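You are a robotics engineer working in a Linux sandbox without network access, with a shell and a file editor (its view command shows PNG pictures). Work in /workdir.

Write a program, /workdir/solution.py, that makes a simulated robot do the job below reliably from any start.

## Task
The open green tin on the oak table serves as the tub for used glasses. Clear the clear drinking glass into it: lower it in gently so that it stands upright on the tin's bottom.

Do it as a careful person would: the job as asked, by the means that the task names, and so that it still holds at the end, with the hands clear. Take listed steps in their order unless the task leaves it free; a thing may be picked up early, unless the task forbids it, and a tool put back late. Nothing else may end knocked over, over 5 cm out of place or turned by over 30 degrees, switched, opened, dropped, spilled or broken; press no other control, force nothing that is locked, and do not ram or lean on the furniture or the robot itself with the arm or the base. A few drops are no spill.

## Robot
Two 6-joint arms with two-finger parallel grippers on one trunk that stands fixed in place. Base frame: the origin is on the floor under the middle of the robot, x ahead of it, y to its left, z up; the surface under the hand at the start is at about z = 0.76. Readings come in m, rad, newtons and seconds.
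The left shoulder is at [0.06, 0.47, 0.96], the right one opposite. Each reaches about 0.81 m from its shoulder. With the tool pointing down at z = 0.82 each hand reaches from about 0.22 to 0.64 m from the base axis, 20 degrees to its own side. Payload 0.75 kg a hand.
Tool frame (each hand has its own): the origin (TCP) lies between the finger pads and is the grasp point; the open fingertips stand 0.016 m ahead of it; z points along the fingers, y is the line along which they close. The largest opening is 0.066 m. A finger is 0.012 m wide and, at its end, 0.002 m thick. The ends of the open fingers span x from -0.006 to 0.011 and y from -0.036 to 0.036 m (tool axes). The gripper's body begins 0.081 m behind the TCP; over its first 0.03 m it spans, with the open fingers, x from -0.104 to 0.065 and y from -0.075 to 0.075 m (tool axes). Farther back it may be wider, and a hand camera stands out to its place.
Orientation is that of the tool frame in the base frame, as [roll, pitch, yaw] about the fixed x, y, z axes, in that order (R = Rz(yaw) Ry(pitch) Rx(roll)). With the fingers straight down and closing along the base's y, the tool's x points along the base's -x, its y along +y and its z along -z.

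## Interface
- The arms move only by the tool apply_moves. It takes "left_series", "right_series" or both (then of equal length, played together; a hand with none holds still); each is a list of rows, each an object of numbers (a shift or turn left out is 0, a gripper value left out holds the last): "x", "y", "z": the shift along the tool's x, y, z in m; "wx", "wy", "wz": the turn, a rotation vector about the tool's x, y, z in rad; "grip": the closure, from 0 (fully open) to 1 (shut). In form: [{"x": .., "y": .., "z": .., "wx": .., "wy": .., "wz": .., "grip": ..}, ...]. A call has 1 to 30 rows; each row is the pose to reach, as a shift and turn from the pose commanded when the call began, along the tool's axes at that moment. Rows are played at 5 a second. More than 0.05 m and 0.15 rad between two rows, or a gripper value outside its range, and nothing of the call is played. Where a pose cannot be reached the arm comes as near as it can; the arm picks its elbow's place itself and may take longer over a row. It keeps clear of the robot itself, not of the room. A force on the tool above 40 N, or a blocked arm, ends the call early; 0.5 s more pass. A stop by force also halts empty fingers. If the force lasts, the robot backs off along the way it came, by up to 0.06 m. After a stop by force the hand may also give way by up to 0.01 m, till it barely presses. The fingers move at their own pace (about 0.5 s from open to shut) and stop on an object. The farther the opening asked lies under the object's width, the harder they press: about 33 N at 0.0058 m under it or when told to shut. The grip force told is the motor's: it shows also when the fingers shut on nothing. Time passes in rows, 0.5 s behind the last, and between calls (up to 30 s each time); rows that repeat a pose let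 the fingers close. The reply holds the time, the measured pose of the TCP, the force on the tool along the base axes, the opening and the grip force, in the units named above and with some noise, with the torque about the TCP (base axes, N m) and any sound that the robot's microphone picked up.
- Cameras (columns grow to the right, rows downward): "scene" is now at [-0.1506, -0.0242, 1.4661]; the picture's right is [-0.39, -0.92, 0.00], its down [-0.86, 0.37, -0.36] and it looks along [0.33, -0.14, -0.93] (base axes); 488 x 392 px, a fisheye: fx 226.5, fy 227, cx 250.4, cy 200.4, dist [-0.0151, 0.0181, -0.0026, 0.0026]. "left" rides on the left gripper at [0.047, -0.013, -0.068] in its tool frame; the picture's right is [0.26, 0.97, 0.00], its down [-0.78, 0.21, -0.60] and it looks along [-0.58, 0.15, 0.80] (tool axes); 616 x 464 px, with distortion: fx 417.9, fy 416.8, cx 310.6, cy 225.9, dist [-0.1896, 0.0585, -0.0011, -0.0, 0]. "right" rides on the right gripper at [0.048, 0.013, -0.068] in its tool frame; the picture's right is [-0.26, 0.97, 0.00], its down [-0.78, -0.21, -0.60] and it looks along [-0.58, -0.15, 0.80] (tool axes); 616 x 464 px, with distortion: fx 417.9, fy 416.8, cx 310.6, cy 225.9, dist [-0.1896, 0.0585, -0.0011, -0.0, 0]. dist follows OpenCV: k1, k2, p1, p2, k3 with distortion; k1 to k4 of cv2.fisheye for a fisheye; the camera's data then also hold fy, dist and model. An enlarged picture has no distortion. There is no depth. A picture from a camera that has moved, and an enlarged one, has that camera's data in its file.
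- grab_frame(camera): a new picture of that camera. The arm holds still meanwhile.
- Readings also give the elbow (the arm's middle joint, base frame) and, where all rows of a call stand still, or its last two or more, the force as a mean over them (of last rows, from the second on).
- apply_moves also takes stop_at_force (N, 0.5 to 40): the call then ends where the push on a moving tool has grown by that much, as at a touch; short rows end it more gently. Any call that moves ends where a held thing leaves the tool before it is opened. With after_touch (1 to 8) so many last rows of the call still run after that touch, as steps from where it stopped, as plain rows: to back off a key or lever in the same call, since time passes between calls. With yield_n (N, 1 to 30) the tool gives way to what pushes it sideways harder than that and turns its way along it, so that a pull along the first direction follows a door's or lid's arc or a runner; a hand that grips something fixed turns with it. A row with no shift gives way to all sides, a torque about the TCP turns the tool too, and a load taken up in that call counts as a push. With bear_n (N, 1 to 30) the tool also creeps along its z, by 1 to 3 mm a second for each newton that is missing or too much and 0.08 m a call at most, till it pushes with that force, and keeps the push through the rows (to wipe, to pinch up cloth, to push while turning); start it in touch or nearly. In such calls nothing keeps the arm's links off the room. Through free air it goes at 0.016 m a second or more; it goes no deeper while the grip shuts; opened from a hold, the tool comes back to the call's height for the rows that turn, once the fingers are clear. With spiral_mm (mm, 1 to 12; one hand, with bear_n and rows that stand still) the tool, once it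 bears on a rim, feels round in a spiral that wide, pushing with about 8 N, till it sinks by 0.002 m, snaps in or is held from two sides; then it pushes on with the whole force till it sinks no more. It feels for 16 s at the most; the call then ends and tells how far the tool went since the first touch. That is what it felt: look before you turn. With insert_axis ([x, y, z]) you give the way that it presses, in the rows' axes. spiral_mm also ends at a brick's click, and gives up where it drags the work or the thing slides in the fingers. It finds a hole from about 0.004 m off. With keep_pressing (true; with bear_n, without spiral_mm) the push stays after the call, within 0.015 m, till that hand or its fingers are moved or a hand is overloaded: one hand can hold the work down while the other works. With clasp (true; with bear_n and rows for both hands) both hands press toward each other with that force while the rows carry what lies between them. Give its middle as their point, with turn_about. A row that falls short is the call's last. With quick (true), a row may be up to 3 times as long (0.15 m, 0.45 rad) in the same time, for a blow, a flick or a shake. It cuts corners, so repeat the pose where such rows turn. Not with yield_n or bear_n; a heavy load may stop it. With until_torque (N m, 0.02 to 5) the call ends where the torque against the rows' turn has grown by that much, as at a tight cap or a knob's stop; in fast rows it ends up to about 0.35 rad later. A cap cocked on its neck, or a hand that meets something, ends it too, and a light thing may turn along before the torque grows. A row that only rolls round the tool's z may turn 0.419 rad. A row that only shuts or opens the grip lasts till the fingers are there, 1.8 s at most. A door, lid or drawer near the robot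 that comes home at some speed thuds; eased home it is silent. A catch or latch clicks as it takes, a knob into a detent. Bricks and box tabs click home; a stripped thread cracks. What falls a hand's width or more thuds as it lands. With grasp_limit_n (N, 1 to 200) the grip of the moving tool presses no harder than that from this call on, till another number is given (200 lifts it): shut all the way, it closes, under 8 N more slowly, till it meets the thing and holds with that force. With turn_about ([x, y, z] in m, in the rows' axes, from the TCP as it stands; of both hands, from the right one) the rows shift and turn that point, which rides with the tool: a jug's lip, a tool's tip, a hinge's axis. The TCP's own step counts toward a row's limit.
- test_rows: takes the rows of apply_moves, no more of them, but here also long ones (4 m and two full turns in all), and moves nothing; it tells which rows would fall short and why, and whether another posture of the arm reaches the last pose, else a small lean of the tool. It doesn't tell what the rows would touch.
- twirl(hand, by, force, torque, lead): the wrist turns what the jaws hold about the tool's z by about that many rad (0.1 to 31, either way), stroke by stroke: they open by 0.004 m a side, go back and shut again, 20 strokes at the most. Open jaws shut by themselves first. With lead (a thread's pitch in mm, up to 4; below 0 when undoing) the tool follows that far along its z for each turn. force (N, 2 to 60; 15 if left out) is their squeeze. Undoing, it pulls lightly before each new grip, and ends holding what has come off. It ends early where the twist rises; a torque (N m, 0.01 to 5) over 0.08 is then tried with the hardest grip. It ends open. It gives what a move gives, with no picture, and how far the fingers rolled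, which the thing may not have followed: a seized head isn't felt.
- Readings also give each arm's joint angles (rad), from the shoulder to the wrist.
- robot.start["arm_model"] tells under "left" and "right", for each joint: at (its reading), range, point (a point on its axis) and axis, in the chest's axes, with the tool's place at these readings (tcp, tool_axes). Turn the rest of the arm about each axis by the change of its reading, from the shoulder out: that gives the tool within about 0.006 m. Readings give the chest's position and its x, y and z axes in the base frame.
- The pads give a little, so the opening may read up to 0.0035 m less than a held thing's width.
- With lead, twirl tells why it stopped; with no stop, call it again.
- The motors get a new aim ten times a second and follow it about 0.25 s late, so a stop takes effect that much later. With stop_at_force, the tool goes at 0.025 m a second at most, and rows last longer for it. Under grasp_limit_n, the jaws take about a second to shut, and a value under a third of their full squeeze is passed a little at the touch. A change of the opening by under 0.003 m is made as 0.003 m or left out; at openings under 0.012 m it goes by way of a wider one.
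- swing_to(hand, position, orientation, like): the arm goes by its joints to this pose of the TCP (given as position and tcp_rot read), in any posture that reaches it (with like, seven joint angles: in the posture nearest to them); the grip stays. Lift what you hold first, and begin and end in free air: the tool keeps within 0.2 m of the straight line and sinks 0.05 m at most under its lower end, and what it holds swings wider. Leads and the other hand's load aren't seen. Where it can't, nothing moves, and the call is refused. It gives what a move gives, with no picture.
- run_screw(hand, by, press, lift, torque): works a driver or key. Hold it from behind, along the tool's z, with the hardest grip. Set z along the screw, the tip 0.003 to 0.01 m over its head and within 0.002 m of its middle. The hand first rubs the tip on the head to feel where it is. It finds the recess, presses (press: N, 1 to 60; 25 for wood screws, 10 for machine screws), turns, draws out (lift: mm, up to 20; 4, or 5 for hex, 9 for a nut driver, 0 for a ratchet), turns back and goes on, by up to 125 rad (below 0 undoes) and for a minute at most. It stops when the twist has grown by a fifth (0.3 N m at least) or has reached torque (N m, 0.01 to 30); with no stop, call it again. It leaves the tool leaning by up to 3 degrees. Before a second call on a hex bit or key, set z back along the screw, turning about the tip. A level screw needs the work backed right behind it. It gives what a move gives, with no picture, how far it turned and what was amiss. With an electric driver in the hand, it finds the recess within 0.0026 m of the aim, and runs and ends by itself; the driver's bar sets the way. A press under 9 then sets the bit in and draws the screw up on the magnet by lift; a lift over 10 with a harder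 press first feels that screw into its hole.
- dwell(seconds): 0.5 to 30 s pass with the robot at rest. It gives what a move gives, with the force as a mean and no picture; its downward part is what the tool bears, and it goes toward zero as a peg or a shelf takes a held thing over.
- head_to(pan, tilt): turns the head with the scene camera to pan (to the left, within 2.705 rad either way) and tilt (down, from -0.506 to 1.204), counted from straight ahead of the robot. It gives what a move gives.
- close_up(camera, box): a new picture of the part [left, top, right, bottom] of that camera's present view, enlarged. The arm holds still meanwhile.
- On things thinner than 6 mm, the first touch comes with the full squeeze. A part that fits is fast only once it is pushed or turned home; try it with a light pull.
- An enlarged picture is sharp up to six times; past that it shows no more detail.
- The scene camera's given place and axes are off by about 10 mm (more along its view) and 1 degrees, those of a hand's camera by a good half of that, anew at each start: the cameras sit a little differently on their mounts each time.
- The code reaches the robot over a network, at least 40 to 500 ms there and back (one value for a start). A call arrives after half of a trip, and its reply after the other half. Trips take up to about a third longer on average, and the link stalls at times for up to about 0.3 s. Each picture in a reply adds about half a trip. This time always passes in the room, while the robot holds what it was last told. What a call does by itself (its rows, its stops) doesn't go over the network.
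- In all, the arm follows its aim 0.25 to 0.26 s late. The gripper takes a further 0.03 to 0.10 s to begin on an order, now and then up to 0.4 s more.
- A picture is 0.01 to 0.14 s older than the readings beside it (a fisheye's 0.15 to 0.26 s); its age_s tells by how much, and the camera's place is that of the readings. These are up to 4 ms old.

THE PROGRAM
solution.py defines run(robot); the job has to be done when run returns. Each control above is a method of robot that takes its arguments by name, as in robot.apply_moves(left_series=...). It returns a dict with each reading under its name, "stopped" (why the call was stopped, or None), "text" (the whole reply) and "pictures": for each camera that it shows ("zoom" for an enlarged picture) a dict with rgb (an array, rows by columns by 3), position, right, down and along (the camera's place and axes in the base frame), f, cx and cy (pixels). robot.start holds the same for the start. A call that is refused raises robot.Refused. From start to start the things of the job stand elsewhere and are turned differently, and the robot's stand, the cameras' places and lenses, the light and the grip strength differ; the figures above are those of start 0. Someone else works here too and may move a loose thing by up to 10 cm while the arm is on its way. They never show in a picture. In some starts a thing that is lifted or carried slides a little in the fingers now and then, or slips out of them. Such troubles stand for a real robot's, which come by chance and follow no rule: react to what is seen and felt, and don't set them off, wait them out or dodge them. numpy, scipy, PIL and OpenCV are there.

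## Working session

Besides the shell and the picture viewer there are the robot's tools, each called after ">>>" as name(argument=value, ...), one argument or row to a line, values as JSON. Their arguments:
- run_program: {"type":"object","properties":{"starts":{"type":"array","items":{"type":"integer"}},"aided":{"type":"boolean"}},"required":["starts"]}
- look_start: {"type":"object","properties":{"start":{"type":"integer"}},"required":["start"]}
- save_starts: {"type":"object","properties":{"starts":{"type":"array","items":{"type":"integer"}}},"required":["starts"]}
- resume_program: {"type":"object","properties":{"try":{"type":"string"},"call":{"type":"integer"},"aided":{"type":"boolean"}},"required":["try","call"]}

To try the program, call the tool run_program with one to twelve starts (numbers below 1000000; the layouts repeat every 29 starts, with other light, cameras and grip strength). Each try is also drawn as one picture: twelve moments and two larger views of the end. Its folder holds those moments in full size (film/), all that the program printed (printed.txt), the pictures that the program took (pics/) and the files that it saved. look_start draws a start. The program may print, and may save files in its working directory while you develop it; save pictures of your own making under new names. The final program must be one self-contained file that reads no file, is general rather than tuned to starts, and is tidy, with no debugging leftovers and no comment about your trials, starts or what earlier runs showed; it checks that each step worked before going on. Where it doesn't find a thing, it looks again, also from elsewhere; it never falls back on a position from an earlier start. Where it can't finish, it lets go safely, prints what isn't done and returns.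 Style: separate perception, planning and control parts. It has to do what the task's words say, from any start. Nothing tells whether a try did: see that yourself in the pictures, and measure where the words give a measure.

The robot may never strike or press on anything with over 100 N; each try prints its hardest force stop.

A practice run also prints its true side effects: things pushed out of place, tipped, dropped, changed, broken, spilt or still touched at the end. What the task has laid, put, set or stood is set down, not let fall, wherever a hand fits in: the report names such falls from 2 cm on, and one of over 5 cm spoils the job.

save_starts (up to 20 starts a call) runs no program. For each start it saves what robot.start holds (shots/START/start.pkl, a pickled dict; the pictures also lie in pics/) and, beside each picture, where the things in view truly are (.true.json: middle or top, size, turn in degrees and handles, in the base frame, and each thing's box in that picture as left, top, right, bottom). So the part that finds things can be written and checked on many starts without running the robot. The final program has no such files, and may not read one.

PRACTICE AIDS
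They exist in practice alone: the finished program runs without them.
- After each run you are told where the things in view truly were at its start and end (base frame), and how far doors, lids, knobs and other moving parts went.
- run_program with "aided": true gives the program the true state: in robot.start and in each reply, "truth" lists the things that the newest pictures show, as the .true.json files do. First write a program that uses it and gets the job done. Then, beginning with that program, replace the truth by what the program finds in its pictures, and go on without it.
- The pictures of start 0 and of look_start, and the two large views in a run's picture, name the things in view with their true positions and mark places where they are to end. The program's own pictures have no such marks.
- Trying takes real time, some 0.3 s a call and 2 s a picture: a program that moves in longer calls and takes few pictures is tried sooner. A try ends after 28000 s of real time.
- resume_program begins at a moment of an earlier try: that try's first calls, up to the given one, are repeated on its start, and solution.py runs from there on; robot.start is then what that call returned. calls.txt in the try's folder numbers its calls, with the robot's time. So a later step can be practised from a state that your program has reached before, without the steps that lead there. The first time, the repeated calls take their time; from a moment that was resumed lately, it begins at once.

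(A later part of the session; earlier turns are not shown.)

```bash
cd /workdir && ls && cat src/a_head.py src/b_perception.py
```

```text
__pycache__
build.sh
col.py
edge.py
exp2.py
exp3.py
exp4.py
exp5.py
exp_main.py
feas.py
held.py
kin.py
lib_exp.py
ly.py
lyd.py
lyd2.py
lyt.py
lyv.py
mkexp.sh
mont.py
off1.py
off2.py
off3.py
pics
pinch.py
rect.py
relay.py
rings.py
runs
sheet.py
shots
slides.py
slips.py
sol.py
sol_old.py
solution.py
src
src_v1
src_v2
src_v3
src_v4
start0
stops.py
summ.py
tab.py
tips0.py
tips1.py
tips2.py
tips3.py
tw.py
tz.py
view
"""Stand the clear drinking glass upright in the open green tin.

The glass is wider than the jaws, so it is pinched by its wall, one finger
inside and one outside. The scene camera finds glass, tin and free table; the
hand cameras, calibrated on their own fingertips, give the exact places. Where
no arm has a good hold at both ends, the glass is first set down on the table
where the other arm can take it. A glass that has slipped and lies on its side
is tipped back onto its foot.
"""
from collections import Counter
from contextlib import suppress
from dataclasses import dataclass, replace

import cv2
import numpy as np
from scipy import ndimage
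from scipy.optimize import least_squares
from scipy.spatial.transform import Rotation

# The things (m).
TABLE_Z = 0.76
GLASS_HEIGHT = 0.092
GLASS_RADIUS = 0.040
RIM_RADIUS = 0.038          # to the middle of the wall, which shows as a dark ring
FOOT_RADIUS = 0.035
FOOT_HEIGHT = 0.010
RIM_Z = TABLE_Z + GLASS_HEIGHT
LYING_Z = TABLE_Z + 0.038   # the middle of the glass when it lies on its side
TIN_HEIGHT = 0.085
TIN_RADIUS = 0.098
TIN_FLOOR = 0.004

# The robot (m).
SHOULDERS = {"left": np.array([0.06, 0.47, 0.96]), "right": np.array([0.06, -0.47, 0.96])}
UPPER_ARM, FOREARM, HAND_LENGTH = 0.306, 0.300, 0.200
STAND_FRONT = 0.22          # low fingers have to keep ahead of this x
FULL_OPENING = 0.066
PAD_X = 0.0025              # the pads' middle, along the tool's x
TIP_Z = 0.0165              # the fingertips, along the tool's z
GRIPPER_BODY = np.array([[x, y, -0.081] for x in (-0.104, 0.065) for y in (-0.075, 0.075)])     # its front corners

UP = np.array([0.0, 0.0, 1.0])


def unit(vector):
    return vector / np.linalg.norm(vector, axis=-1, keepdims=True)


def level(vector):
    """The horizontal part of a vector."""
    return np.asarray(vector) * [1.0, 1.0, 0.0]


def apart(a, b):
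    """The horizontal distance between points."""
    return np.linalg.norm(level(np.asarray(a) - b), axis=-1)


def at_height(point, z):
    return level(point) + z * UP


def bearing(angle):
    """Horizontal unit vectors at these angles from the base's x."""
    return np.stack([np.cos(angle), np.sin(angle), np.zeros_like(angle)], axis=-1)


def turn_between(a, b):
    """The smallest rotation that takes the unit vector a to b."""
    return Rotation.align_vectors([b], [a])[0].as_matrix()


# ---------------------------------------------------------------- perception

class View:
    """A picture with its camera; shift corrects the camera's given place."""

    def __init__(self, picture, shift=0.0):
        self.data = picture
        self.position = np.asarray(picture["position"], float) + shift
        self.axes = np.array([picture["right"], picture["down"], picture["along"]], float)
        self.rgb = cv2.GaussianBlur(np.asarray(picture["rgb"], np.float32), (0, 0), 0.6)
        total = self.rgb.sum(axis=2) + 24.0
        red, green, blue = np.moveaxis(self.rgb, 2, 0) / total
        self.brightness = np.log(total)
        self.greenness = green - np.maximum(red, blue)
        self.glare = np.clip((self.rgb[..., 0] - 230.0) / 20.0, 0.0, 1.0)
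        yellow = (red + green) / 2 - blue
        self.yellowness = yellow + self.glare * np.maximum(np.minimum(0.8 * yellow, 0.13 - yellow), 0.0)  # unbleached
        self.redness = red - green

    def project(self, points):
        """The pixels (column, row) of points; far outside for those out of sight."""
        x, y, z = np.moveaxis((points - self.position) @ self.axes.T, -1, 0)
        model, k = self.data.get("model"), self.data.get("dist")
        off_axis = np.hypot(x, y) + 1e-9
        angle = np.arctan2(off_axis, z)
        if model == "fisheye":
            scale = angle * np.polyval([k[3], k[2], k[1], k[0], 1.0], angle ** 2) / off_axis
            a, b = x * scale, y * scale
            hidden = angle > 1.5
        else:
            a, b = x / np.maximum(z, 1e-6), y / np.maximum(z, 1e-6)
            hidden = angle > 1.35
            if model is not None:
                r2 = a * a + b * b
                scale = np.polyval([k[4], k[1], k[0], 1.0], r2)
                a, b = (a * scale + 2 * k[2] * a * b + k[3] * (r2 + 2 * a * a),
                        b * scale + 2 * k[3] * a * b + k[2] * (r2 + 2 * b * b))
                hidden = angle > 1.0
        pixels = np.stack([self.data["cx"] + self.data["f"] * a,
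                           self.data["cy"] + self.data.get("fy", self.data["f"]) * b], axis=-1)
        return np.where(hidden[..., None], -1e4, pixels)

    @staticmethod
    def sample(image, pixels):
        """The image's values at the pixels; NaN outside."""
        return ndimage.map_coordinates(image, [pixels[..., 1], pixels[..., 0]], order=1, cval=np.nan)

    def onto(self, point, z):
        """Where the line of sight through a point has the height z."""
        sight = point - self.position
        return self.position + sight * (z - self.position[2]) / sight[2]

    def pixels_per_metre(self, point):
        step = 0.001 * unit(np.cross(point - self.position, UP))
        return np.linalg.norm(self.project(point + step) - self.project(point)) / 0.001

    def rectify(self, image, grid):
        """The image as seen on a level grid of points."""
        cell = np.linalg.norm(grid[1, 0] - grid[0, 0])
        blur = 0.4 * cell * self.pixels_per_metre(grid[len(grid) // 2, grid.shape[1] // 2])
        if blur > 0.5:
            image = cv2.GaussianBlur(image, (0, 0), min(blur, 3.0))
        return self.sample(image, self.project(grid))


@dataclass
class Circle:
    centre: np.ndarray
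    normal: np.ndarray
    support: float          # the share of the circle that the picture confirms


def level_grid(centre, half, cell):
    steps = np.arange(-half, half + cell / 2, cell)
    x, y = np.meshgrid(steps, steps, indexing="ij")
    return np.dstack([x, y, np.zeros_like(x)]) + centre


def peaks(score, spacing, count):
    """The indices of the highest local maxima of a map."""
    found = np.argwhere((score == ndimage.maximum_filter(score, spacing)) & (score > 0))
    return [tuple(index) for index in found[np.argsort(-score[tuple(found.T)])[:count]]]


def dark_line(view, pixels, step, scale):
    """Along each profile, how much darker a rim-wide band is than both its sides."""
    band = 0.0026 * scale / step
    profile = ndimage.gaussian_filter1d(view.sample(view.brightness, pixels), max(0.3 * band, 0.5), axis=1)
    side = int(round(band + 1.2 / step))
    padded = np.pad(profile, ((0, 0), (side, side)), constant_values=np.nan)
    return (np.minimum(padded[:, :-2 * side], padded[:, 2 * side:]) - profile) / 0.09


def grey_to_colour(view, pixels, step, scale):
    """Along each profile, the step from the tin's grey inside to its paint or the oak."""
    profile = view.sample(view.yellowness, pixels)
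    return ndimage.gaussian_filter1d(profile, 1.2 / step, axis=1, order=1) * (3.0 / step) / 0.03


def fit_circle(view, detector, centre, radius, windows, tilt_sigma):
    """Fit a nearly level circle of known radius to where the detector exceeds 1."""
    spokes = bearing(np.linspace(0, 2 * np.pi, 90, endpoint=False))
    tangents = np.cross(UP, spokes)
    prior = np.array([0.05, 0.05, 0.03, tilt_sigma, tilt_sigma])
    step = 0.5

    def outline(change, turned=0.0):
        tilt = Rotation.from_rotvec([change[3], change[4], 0.0])
        return view.project(centre + change[:3] + radius * tilt.apply(spokes + turned * tangents))

    change = np.zeros(5)
    for window in windows:
        pixels = outline(change)
        along = outline(change, 0.01) - pixels
        outward = np.stack([along[:, 1], -along[:, 0]], axis=1)
        outward /= np.linalg.norm(outward, axis=1, keepdims=True) + 1e-9
        outward *= np.sign(np.median(np.sum(outward * (pixels - view.project(centre + change[:3])), axis=1)))
        scale = np.clip(view.pixels_per_metre(centre + change[:3]), 100.0, 8000.0)
        width = max(window * scale, 1.5)
        offsets = np.arange(-1, 1, step / (width + 0.006 * scale + 6)) * (width + 0.006 * scale + 6)
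        response = np.nan_to_num(detector(view, pixels[:, None] + offsets[:, None] * outward[:, None], step, scale))
        response[:, np.abs(offsets) > width] = 0.0
        is_peak = (response == ndimage.maximum_filter1d(response, 3, axis=1)) & (response > 1.0)
        is_peak &= np.abs(offsets) < width - step
        merit = is_peak * np.sqrt(np.abs(response)) * (1.0 - 0.5 * (offsets / width) ** 2)
        seen = is_peak.any(axis=1)
        if seen.sum() < 15:
            return None
        marks = pixels + offsets[merit.argmax(axis=1), None] * outward

        def misses(change):
            return np.sum((outline(change) - marks) * outward, axis=1)[seen]

        def residuals(change):
            spread = max(0.2 * width, 0.5)
            miss = misses(change) / spread
            return np.r_[np.sign(miss) * np.sqrt(np.log1p(miss ** 2)), change / prior]

        change = least_squares(residuals, change, x_scale=prior).x
    support = np.sum(np.abs(misses(change)) < max(0.0008 * scale, 1.0)) / len(spokes)
    normal = Rotation.from_rotvec([change[3], change[4], 0.0]).apply(UP)
    return Circle(centre + change[:3], normal, support)


def ring_candidates(view, around, half, count):
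    """Places at the height of 'around' where a dark ring of the rim's size may lie."""
    cell, side = 0.002, 2.4
    grid = level_grid(around, half + 1.3 * RIM_RADIUS, cell)
    flat = view.rectify(view.brightness, grid).astype(np.float32)
    radii = RIM_RADIUS / cell * np.arange(0.84, 1.2, 0.05)
    votes = np.zeros((len(radii),) + flat.shape, np.float32)

    def shifted(image, by, fill):
        matrix = np.float32([[1, 0, by[1]], [0, 1, by[0]]])
        return cv2.warpAffine(image, matrix, image.shape[::-1], borderValue=fill)

    for way in bearing(np.linspace(0, np.pi, 18, endpoint=False)):
        ridge = np.minimum(shifted(flat, side * way, np.nan), shifted(flat, -side * way, np.nan)) - flat
        ridge = cv2.dilate(np.clip(np.nan_to_num(ridge) - 0.02, 0.0, 0.12), np.ones((3, 3)))
        ridge -= cv2.blur(ridge, (15, 15))
        for vote, radius in zip(votes, radii):
            vote += shifted(ridge, radius * way, 0.0) + shifted(ridge, -radius * way, 0.0)
    places = []
    for index in peaks(votes.max(axis=0), 15, count):
        size = radii[votes[(slice(None),) + index].argmax()] * cell / RIM_RADIUS
        places.append(view.position + (grid[index] - view.position) / size)
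    return places


def find_rims(view, around, half, tilt_sigma):
    """The dark rings near 'around' that may be the rim of the upright glass, best first."""
    rims = [fit_circle(view, dark_line, place, RIM_RADIUS, (0.007, 0.005, 0.003, 0.002), tilt_sigma)
            for place in ring_candidates(view, around, half, 4)]
    return sorted((rim for rim in rims if rim and rim.support > 0.5), key=lambda rim: -rim.support)


@dataclass
class LyingGlass:
    middle: np.ndarray
    azimuth: float          # of the way from its foot to its mouth
    support: float          # how well the picture's edges follow its outline (up to 1)


def lying_outline(view, middles, azimuth):
    """Points on the foot, mouth and sides of a glass lying at each of the middles, and the edges' directions."""
    axis = unit(bearing(azimuth) + 0.05 * UP)
    spokes = bearing(np.linspace(0, 2 * np.pi, 20, endpoint=False)) @ turn_between(UP, axis).T
    heights = np.r_[np.repeat([0.0, FOOT_HEIGHT, GLASS_HEIGHT], 20), np.tile(np.linspace(0.02, 0.085, 10), 2)]
    radii = np.interp(heights, [FOOT_HEIGHT, GLASS_HEIGHT], [FOOT_RADIUS, RIM_RADIUS + 0.001])
    flank = unit(np.cross(middles - view.position, axis))[..., None, :] * np.repeat([[1.0], [-1.0]], 10, axis=0)
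    outward = np.concatenate([np.broadcast_to(spokes, flank.shape)] * 3 + [flank], axis=-2)
    points = middles[..., None, :] + np.outer(heights - GLASS_HEIGHT / 2, axis) + radii[:, None] * outward
    return points, np.vstack([np.cross(axis, spokes)] * 3 + [np.tile(axis, (20, 1))])


def edges_on_oak(view, scale, blur):
    """The slope of edges with oak on both sides, at twice its angle, so that a line's two flanks agree."""
    rows, columns = np.gradient(view.brightness)
    doubled = (columns + 1j * rows) ** 2
    strength = ndimage.gaussian_filter(np.abs(doubled), blur * scale) + 0.012 ** 2
    tint = cv2.GaussianBlur(view.yellowness, (0, 0), 1.5)
    oak = ndimage.maximum_filter(tint > max(0.65 * np.percentile(tint, 75), 0.05), int(0.012 * scale))
    return ndimage.gaussian_filter(doubled, blur * scale) / strength * ndimage.minimum_filter(oak, int(0.024 * scale))


def outline_support(view, edges, middles, azimuth):
    """For each middle, how well the edges run along the outline of a glass lying there."""
    points, directions = lying_outline(view, middles, azimuth)
    pixels = view.project(points)
    along = np.angle((view.project(points + 0.001 * directions) - pixels) @ [1, 1j])
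    return np.nan_to_num(-view.sample(edges, pixels) * np.exp(-2j * along)).real.mean(axis=-1)


def find_lying(view, around, half):
    """The best match near 'around' for the glass on its side, or None."""
    grid, azimuths = level_grid(at_height(around, LYING_Z), half, 0.008), np.radians(np.arange(0, 360, 15))
    rough, sharp = (edges_on_oak(view, view.pixels_per_metre(around), blur) for blur in (0.003, 0.0012))
    matches = []
    for index in peaks(np.array([outline_support(view, rough, grid, azimuth) for azimuth in azimuths]), 3, 8):
        middle, azimuth = grid[index[1:]], azimuths[index[0]]
        for cell in (0.003, 0.0012):
            near, turns = level_grid(middle, 2 * cell, cell), azimuth + 25.0 * cell * np.arange(-2, 3)
            support = np.array([outline_support(view, sharp, near, turn) for turn in turns])
            best = np.unravel_index(support.argmax(), support.shape)
            middle, azimuth = near[best[1:]], turns[best[0]]
        if support.max() > 0.37:
            matches.append(LyingGlass(middle, azimuth, support.max()))
    return max(matches, key=lambda match: match.support, default=None)


def tin_candidates(view, around, half, cell):
    """Places where a green wall stands below an evenly grey opening of the tin's size, best first."""
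    grid = level_grid(around, half, cell)
    green = np.clip((view.greenness - 0.03) / 0.03, 0.0, 1.0)
    toward = level(view.position - grid)
    facing = np.arctan2(toward[..., 1], toward[..., 0])

    def pixels(angles, radii, depths):
        return np.array([view.project(grid + TIN_RADIUS * r * bearing(facing + a) - TIN_HEIGHT * d * UP)
                         for a in angles for r in radii for d in depths])

    all_round = np.linspace(0, 2 * np.pi, 10, endpoint=False)
    wall = view.sample(green, pixels(np.linspace(-0.9, 0.9, 7), [1.0], [0.2, 0.5, 0.8]))
    inside, beyond = pixels(all_round, [0.5, 0.9], [0.0]), pixels(all_round, [1.15], [0.0])
    tint = np.nan_to_num(view.sample(view.yellowness, inside), nan=1.0)
    grey = np.minimum(np.percentile(tint, 30, axis=0), 0.09)      # as the light of the day shows it
    opening = np.clip((grey + 0.05 - tint) / 0.025, 0.0, 1.0) * (1.0 - np.nan_to_num(view.sample(green, inside)))
    outline = np.clip((np.nan_to_num(view.sample(view.yellowness, beyond)) - grey - 0.02) / 0.03, 0.0, 1.0)
    score = np.sqrt(np.nan_to_num(wall, nan=0.15).mean(axis=0)) * opening.mean(axis=0)
    score *= 0.2 + 0.8 * outline.mean(axis=0)
    return [grid[index] for index in peaks(score, int(0.1 / cell), 3) if score[index] > 0.15]


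def fit_tin(view, place, tilt_sigma):
    """The tin's rim, starting from a place within about 2 cm of it."""
    rim = fit_circle(view, grey_to_colour, place, TIN_RADIUS, (0.025, 0.015, 0.008, 0.004, 0.003), tilt_sigma)
    return rim if rim and rim.support > 0.4 else None


def finger_outline():
    """Points on the open fingers' outline in the tool frame, and their edges' directions."""
    far, near = (np.array([PAD_X + x, FULL_OPENING / 2, TIP_Z]) for x in (-0.005, 0.005))
    back = near + [0.0, 0.001, 0.0]
    corners = [(far + 0.025 * np.array([-0.17, 0.0, -1.0]), far), (far, near),
               (back, back + 0.017 * np.array([0.247, 0.30, -1.0]))]
    shares = np.linspace(0.1, 0.9, 8)[:, None]
    points = np.vstack([a + shares * (b - a) for a, b in corners])
    edges = np.repeat([unit(b - a) for a, b in corners], len(shares), axis=0)
    return np.vstack([points, points * [1, -1, 1]]), np.vstack([edges, -edges * [1, -1, 1]])


def camera_offset(view, pose):
    """Where a hand camera truly sits against its given place (tool axes), from its open fingers.

    Returns the offset and how clearly the fingers showed (0 to 1).
    """
    points, edges = finger_outline()
    points = pose.position + points @ pose.rotation.T
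    along = view.project(points + 0.001 * edges @ pose.rotation.T) - view.project(points)
    outward = unit(np.stack([along[:, 1], -along[:, 0]], axis=1))
    offset = np.zeros(3)
    for cell, reach, margin in ((0.0015, 12, 5.0), (0.0004, 5, 1.5)):
        steps = np.arange(-reach, reach + 1) * cell
        trials = offset + np.stack(np.meshgrid(steps, steps, 1.6 * steps), axis=-1).reshape(-1, 3) @ view.axes
        pixels = view.project(points - trials[:, None])
        inside, outside = (view.sample(view.brightness, pixels + way * margin * outward) for way in (-1, 1))
        contrast = np.clip(np.nan_to_num(outside - inside) / 0.8, 0.0, 1.0).mean(axis=1)
        offset = trials[contrast >= 0.99 * contrast.max()].mean(axis=0)
    return pose.rotation.T @ offset, contrast.max()


def straighten(circle, pose):
    """Correct a level circle seen by a hand for that hand's unread tilt.

    Returns the circle's centre, and the rotation from true to read orientations.
    """
    misread = turn_between(UP, circle.normal)
    return pose.position + misread.T @ (circle.centre - pose.position), misread


@dataclass
class TableMap:
    points: np.ndarray      # a level grid on the table top
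    clearance: np.ndarray   # each point's distance to the nearest edge or thing

    def at(self, places):
        cell = self.points[1, 0, 0] - self.points[0, 0, 0]
        index = (places - self.points[0, 0])[..., :2] / cell
        return ndimage.map_coordinates(self.clearance, np.moveaxis(index, -1, 0), order=1)


def map_table(view, around, glass, tolerance):
    """The bare stretch of table top on which the glass stands; more tolerance passes over fainter marks."""
    cell = 0.004
    grid = level_grid(at_height(around, TABLE_Z), 0.36, cell)
    light, yellow, red, glare = (view.rectify(image, grid)
                                 for image in (view.brightness, view.yellowness, view.redness, view.glare))
    with np.errstate(invalid="ignore"):
        oak = (apart(grid, glass) < 0.13) & (yellow > 0.05) & (red > -0.01)
        if not oak.any():
            return TableMap(grid, np.zeros(oak.shape))
        light = np.minimum(light - np.median(light[oak]), 0.2)      # sunlight makes no edge
        bleached = (glare > 0.25) & (yellow > 0.05)
        if np.sum(oak & ~bleached) > 50:
            oak &= ~bleached
        tints = np.array([(yellow - np.median(yellow[oak])) / 0.055, (red - np.median(red[oak])) / 0.035])
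        bare = np.where(bleached, tints, np.abs(tints)).max(axis=0) < tolerance
        edge = np.where(apart(grid, glass) < 0.075, 0.2, 0.09 * np.sqrt(tolerance))     # the glass has a shadow
        bare &= (light > -0.7) & (np.hypot(*np.gradient(light)) < edge)
    for height in np.linspace(0.0, GLASS_HEIGHT, 8):
        behind = view.onto(at_height(glass, TABLE_Z + height), TABLE_Z)
        bare |= apart(grid, behind) < GLASS_RADIUS * (1.0 + 0.5 * height / GLASS_HEIGHT)
    specks, count = ndimage.label(~bare, np.ones((3, 3)))
    bare |= (np.bincount(specks.ravel(), minlength=count + 1) < 12)[specks]
    clearance = ndimage.distance_transform_edt(np.pad(bare, 1))[1:-1, 1:-1] * cell - cell / 2
    parts, _ = ndimage.label(clearance > 0.025)
    own = parts.flat[apart(grid, glass).argmin()]
    return TableMap(grid, np.where((parts == own) & (own > 0), clearance, 0.0))
```

```bash
cd /workdir && cat src/c_planning.py
```

```text
# ------------------------------------------------------------------ planning

# A nearly straight arm is too weak to raise the glass, and reads its joints' friction as a large force.
EASY_STRETCH = 0.555        # shoulder to wrist, up to which the arm is free of that
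PICK_STRETCH = 0.575        # at most, where the glass is taken
FULL_STRETCH = 0.585        # at most, at other times
SPARE_LEAN = np.radians(8.0)    # how far hand and glass may be tilted to gain reach
LEANS = np.radians(np.arange(0.0, 57.6, 2.5))
NEAR_LOOK_LEAN = np.radians(33.0)   # beyond it, the hand's camera sees the rim too much edge-on
WALL_ROLL = np.radians(5.0)     # the wall's taper, and the droop of the hanging glass
TIN_LIFT = TIN_HEIGHT + 0.04    # how high the glass is carried over the tin's rim
TABLE_LIFT = 0.04               # and over bare table


@dataclass
class Pose:
    position: np.ndarray
    rotation: np.ndarray

    def shifted(self, by):
        return Pose(self.position + by, self.rotation)

    def turned(self, rotation_vector, about):
        turn = Rotation.from_rotvec(rotation_vector).as_matrix()
        return Pose(about + turn @ (self.position - about), turn @ self.rotation)

    def skewed(self, skew):
        return Pose(self.position, self.rotation @ skew)

    @property
    def wrist(self):
        return self.position - HAND_LENGTH * self.rotation[:, 2]


def tool_rotation(heading, lean, roll=0.0):
    """Fingers down, their tips leaning toward the heading, closing across it."""
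    ahead = bearing(heading)
    z = np.sin(lean) * ahead - np.cos(lean) * UP
    y = np.cross(UP, ahead)
    return Rotation.from_rotvec(roll * ahead).as_matrix() @ np.column_stack([np.cross(y, z), y, z])


def heading_to(hand, point):
    offset = point - SHOULDERS[hand]
    return np.arctan2(offset[1], offset[0])


def nearest_shoulder(points):
    """The horizontal distance to it."""
    return np.min([apart(points, shoulder) for shoulder in SHOULDERS.values()], axis=0)


def stretch(hand, pose):
    return np.linalg.norm(pose.wrist - SHOULDERS[hand])


def stretch_cost(distance, limit, spare):
    """Slight near the limit, clear within the spare reach beyond it, and steep past that."""
    beyond = distance - limit
    return (0.3 * np.clip(1.0 + beyond / 0.03, 0.0, 1.0) ** 2 + 40.0 * np.clip(beyond, 0.0, spare)
            + 200.0 * np.maximum(beyond - spare, 0.0))


def wrist_bend(hand, pose):
    """The sine of the angle by which the tool points below the forearm; the wrist flips at 0."""
    span = pose.wrist - SHOULDERS[hand]
    length = np.linalg.norm(span)
    cosine = (FOREARM ** 2 + length ** 2 - UPPER_ARM ** 2) / (2 * FOREARM * length)
    slope = np.arcsin(span[2] / length) - np.arccos(np.clip(cosine, -1.0, 1.0))
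    return pose.rotation[:, 2] @ (np.sin(slope) * unit(level(span)) - np.cos(slope) * UP)


def within_reach(hand, pose, limit, skew, pivot_depth):
    """The pose, leant back about a point below it and then drawn toward the shoulder, as the arm needs."""
    axis = unit(np.cross(pose.position - SHOULDERS[hand], UP))
    for lean in np.linspace(0.0, SPARE_LEAN, 33):
        leant = pose.turned(lean * axis, pose.position - pivot_depth * UP)
        span = leant.skewed(skew).wrist - SHOULDERS[hand]
        if np.linalg.norm(span) <= limit:
            return leant
    excess = np.linalg.norm(level(span)) - np.sqrt(max(limit ** 2 - span[2] ** 2, 0.01))
    return leant.shifted(-excess * unit(level(span)))


def path(start, goal, speed):
    """The poses of an eased move, five a second."""
    shift = goal.position - start.position
    turn = Rotation.from_matrix(goal.rotation @ start.rotation.T).as_rotvec()
    count = int(np.clip(np.ceil(1.5 * max(np.linalg.norm(shift) / (0.2 * speed),
                                          np.linalg.norm(turn) / 0.12)), 1, 30))
    times = np.arange(1, count + 1) / count
    return [start.turned(share * turn, start.position).shifted(share * shift)
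            for share in times ** 2 * (3 - 2 * times)]


def rest_pose(hand, inward):
    """Drawn in and raised, with the arm turned toward the robot's middle by that angle."""
    heading = -inward * np.sign(SHOULDERS[hand][1])
    return Pose(SHOULDERS[hand] + 0.22 * bearing(heading) + 0.14 * UP, tool_rotation(heading, 0.0))


def looking_pose(hand, point, distance, least_lean):
    """A pose from which the hand's camera sees the point between the fingertips."""
    camera = np.array([0.047, -0.013 * np.sign(SHOULDERS[hand][1]), -0.068])
    target = camera + distance * unit(np.array([PAD_X, 0.0, TIP_Z]) - camera)
    for lean in np.linspace(least_lean, np.radians(40.0), 9):
        rotation = tool_rotation(heading_to(hand, point), lean)
        pose = Pose(point - rotation @ target, rotation)
        if stretch(hand, pose) < PICK_STRETCH - 0.015:
            break
    return pose


@dataclass
class Hold:
    """A pinch of the glass's wall, on its left (side 1) or right (-1) as seen along the heading.

    Leaning the hand in the plane of the wall adds reach, but the finger then meets the rim
    sooner, so the pinch is shallower.
    """
    hand: str
    lean: float
    side: int
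    skew: np.ndarray        # the hand's read orientation, in its true axes

    def by_lean(self, degrees, values):
        return np.interp(np.degrees(self.lean), degrees, values)

    @property
    def depth(self):
        return self.by_lean([0, 20, 30, 40, 50, 60], [0.036, 0.028, 0.018, 0.011, 0.005, 0.001])

    @property
    def tin_setback(self):
        """How far short of the tin's middle the glass goes, to keep the camera off the tin's rim."""
        return self.by_lean([20, 45], [0.0, 0.025])

    def outward(self, heading):
        """From the glass's middle toward the pinch."""
        return self.side * np.cross(UP, bearing(heading))

    def pose(self, rim, heading):
        """The tool's pose when it pinches the glass whose rim has its middle at 'rim'."""
        rotation = tool_rotation(heading, self.lean, -self.side * WALL_ROLL)
        pinch = (rim + self.by_lean([0, 50], [0.0365, 0.0345]) * self.outward(heading)
                 + self.by_lean([20, 50], [0.001, 0.003]) * bearing(heading) - self.depth * UP)
        return Pose(pinch - PAD_X * rotation[:, 0], rotation)

    def pose_in_tin(self, tin, heading):
        place = tin - self.tin_setback * bearing(heading) - 0.005 * self.outward(heading)
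        return self.pose(at_height(place, RIM_Z + TIN_FLOOR), heading)

    def approach(self, heading):
        """From the pinch to where the fingertips stand clear above the rim."""
        rise = self.depth + TIP_Z * np.cos(self.lean) + 0.022
        return rise * UP - self.by_lean([0, 50], [0.014, 0.03]) * bearing(heading)

    def near_look(self, rim, heading):
        """Just above the glass, and upright enough to see into it."""
        hold = replace(self, lean=min(self.lean, NEAR_LOOK_LEAN))
        return hold.pose(rim, heading).shifted(hold.approach(heading) - 0.02 * hold.outward(heading))

    def strain(self, distance, placing):
        """The cost of a stretch of the arm; in placing, the spare lean may add to its reach."""
        if placing:
            spare = (HAND_LENGTH * np.cos(self.lean) + GLASS_HEIGHT) * SPARE_LEAN
            return stretch_cost(distance, FULL_STRETCH - 0.005, spare)
        return stretch_cost(distance, PICK_STRETCH, 0.0)

    def reach_cost(self, places, placing, lift=0.0, setback=0.0):
        """The strain of holding the glass over these places, at the best heading."""
        shoulder = SHOULDERS[self.hand]
        wrist = self.pose(np.array([-setback, 0.0, RIM_Z + lift]), 0.0).skewed(self.skew).wrist
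        across = np.maximum(apart(places, shoulder) - np.linalg.norm(level(wrist)), 0.0)
        return self.strain(np.hypot(across, wrist[2] - shoulder[2]), placing)

    def placing_cost(self, places, into_tin):
        if into_tin:
            return self.reach_cost(places, True, TIN_LIFT, self.tin_setback)
        return self.reach_cost(places, True, 0.015)

    @property
    def effort(self):
        return 1.0 + (self.lean / np.radians(35.0)) ** 3

    def refined(self, skew, rim, target, into_tin):
        """The hold with the lean that suits what its own hand has seen."""
        holds = [replace(self, lean=lean, skew=skew) for lean in LEANS]
        return min(holds, key=lambda hold: hold.effort + 2.0 * hold.reach_cost(rim, False)
                   + hold.placing_cost(target, into_tin))

    def crowding(self, pose, place, tin):
        """The cost of the low parts of the open hand coming near the tin's wall or the robot's stand."""
        parts = [[PAD_X, self.side * (FULL_OPENING / 2 + 0.01), 0.0], [PAD_X, -self.side * FULL_OPENING / 2, 0.0]]
        if self.lean > np.radians(33.0) and not in_tin(place, tin):
            parts.append([0.058, 0.0, -0.072])
        parts = pose.position + np.array(parts) @ pose.rotation.T
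        to_tin = (apart(parts, tin) - TIN_RADIUS) * (-1.0 if in_tin(place, tin) else 1.0)
        return 60.0 * (max(0.025 - to_tin.min(), 0.0) + max(STAND_FRONT - parts[:, 0].min(), 0.0))

    def best_heading(self, place, tin, placing):
        """The cost and heading that suit the arm best for taking or setting down the glass at a place."""
        options = []
        for turn in np.radians(np.arange(-90.0, 90.1, 3.0)):
            heading = heading_to(self.hand, place) + turn
            if placing and in_tin(place, tin):
                pose, cost = self.pose_in_tin(tin, heading).shifted(TIN_LIFT * UP), 0.0
            else:
                pose = self.pose(at_height(place, RIM_Z), heading)
                cost = self.crowding(pose, place, tin)
            cost += self.strain(stretch(self.hand, pose.skewed(self.skew)), placing)
            options.append((cost + 0.1 * turn ** 2 + 10.0 * max(0.3 - wrist_bend(self.hand, pose), 0.0), heading))
        return min(options)


@dataclass
class Leg:
    """One carry of the glass: into the tin, or to a spot on the table for another hold."""
    hold: Hold
    spot: np.ndarray        # None for the tin
    last_hand: str          # the hand that will reach into the tin
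    feasible: bool


def in_tin(place, tin):
    return apart(place, tin) < TIN_RADIUS


def relay_spots(table, glass, tin):
    """Free spots on the table that the glass can reach at a low height, and a cost for tight ones."""
    spots, room = table.points.reshape(-1, 3), table.clearance.ravel()
    free = (room > 0.038) & (spots[:, 0] > STAND_FRONT + 0.07) & (not in_tin(glass, tin))
    spots, room = spots[free], room[free]
    for share in np.linspace(0.2, 1.0, 9):
        on_way = glass + share * level(spots - glass)
        clear = (table.at(on_way) > 0.036) & (apart(on_way, tin) > TIN_RADIUS + GLASS_RADIUS + 0.03)
        clear |= (apart(on_way, glass) < 0.04) & (share < 1.0)
        spots, room = spots[clear], room[clear]
    return spots, 0.6 * (np.maximum(0.11 - room, 0.0) / 0.06) ** 2 + 0.3 * apart(spots, glass)


def plan_leg(glass, tin, table, failed):
    """The first leg of the easiest way into the tin; 'failed' counts fruitless tries by hand and side."""
    holds = [Hold(hand, lean, 1, np.eye(3)) for hand in SHOULDERS for lean in LEANS]
    effort = np.array([hold.effort + 0.3 * (failed[hold.hand, 1] + failed[hold.hand, -1]) for hold in holds])
    picking = effort + [hold.reach_cost(glass, False) for hold in holds]
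    placing = np.array([hold.placing_cost(tin, True) for hold in holds])
    direct = picking + placing
    cost, hold, spot, last = direct.min(), holds[direct.argmin()], None, holds[direct.argmin()]

    spots, tightness = relay_spots(table, glass, tin)
    if len(spots):
        first = picking[:, None] + [hold.placing_cost(spots, False) for hold in holds]
        second = (effort + placing)[:, None] + [hold.reach_cost(spots, False) for hold in holds]
        total = first.min(axis=0) + second.min(axis=0) + tightness
        best = total.argmin()
        if total[best] < cost:
            cost, spot = total[best], spots[best]
            hold, last = holds[first[:, best].argmin()], holds[second[:, best].argmin()]

    def side_cost(side):
        """A glass swings toward the pinch if it comes loose, so the side away from the table's edge is better."""
        option = replace(hold, side=side)
        taking, heading = option.best_heading(glass, tin, False)
        leaving, _ = option.best_heading(tin if spot is None else spot, tin, True)
        return taking + leaving - 0.2 * option.outward(heading) @ unit(level(glass)) + failed[hold.hand, side]

    return Leg(replace(hold, side=min((1, -1), key=side_cost)), spot, last.hand, cost < 24.0)


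def righting_track(lying, table):
    """Where the fingers go to tip a lying glass onto its foot by the top of its mouth.

    Where it would have no room to stand, they slide it along by its foot instead; None if neither can be done.
    """
    out = bearing(lying.azimuth)
    foot = at_height(lying.middle - GLASS_HEIGHT / 2 * out, TABLE_Z)
    if table.at(np.array([foot - 0.055 * out]))[0] > 0.0:
        lip = GLASS_HEIGHT + 1j * (FOOT_RADIUS + RIM_RADIUS)
        turns = np.linspace(0.0, 1.05, 11)[:, None]
        swung = lip * np.exp(1j * turns)
        arc = foot + (swung.real - 0.003 - 0.012 * turns) * out + swung.imag * UP       # pressing on the lip
        return np.vstack([arc[0] + np.outer([0.03, 0.015], out), arc, arc[-1] - 0.02 * out + 0.012 * UP])
    if table.at(np.array([lying.middle + 0.07 * out]))[0] > 0.0:
        return foot + 0.055 * UP + np.outer(np.linspace(-0.03, 0.06, 8), out)
    return None


def plan_push(track, tin):
    """The hand and its poses for a push along a track, the fingers hooking as far as reach allows; or None."""
    way, options = unit(level(track[-1] - track[0])), []
    for hand in SHOULDERS:
        ahead = bearing(heading_to(hand, track[0]))
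        facing = way if way @ ahead > -0.2 else -way
        hooked = tool_rotation(np.arctan2(facing[1], facing[0]), np.radians(15.0) * (facing @ way))
        for lean in LEANS:
            rotation = Rotation.from_rotvec(lean * np.cross(ahead, UP)).as_matrix() @ hooked
            poses = [Pose(point - rotation @ [PAD_X, 0.0, -0.006], rotation) for point in track]
            parts = poses[0].position + np.vstack([GRIPPER_BODY, [PAD_X, 0.0, TIP_Z]]) @ rotation.T
            ground = TABLE_Z + TIN_HEIGHT * (apart(parts, tin) < TIN_RADIUS + 0.02)
            if max(stretch(hand, pose) for pose in poses) < EASY_STRETCH + 0.005 and all(parts[:, 2] > ground + 0.012):
                options.append((lean - rotation[:, 2] @ way, hand, poses))
    return min(options, key=lambda option: option[0])[1:] if options else None
```

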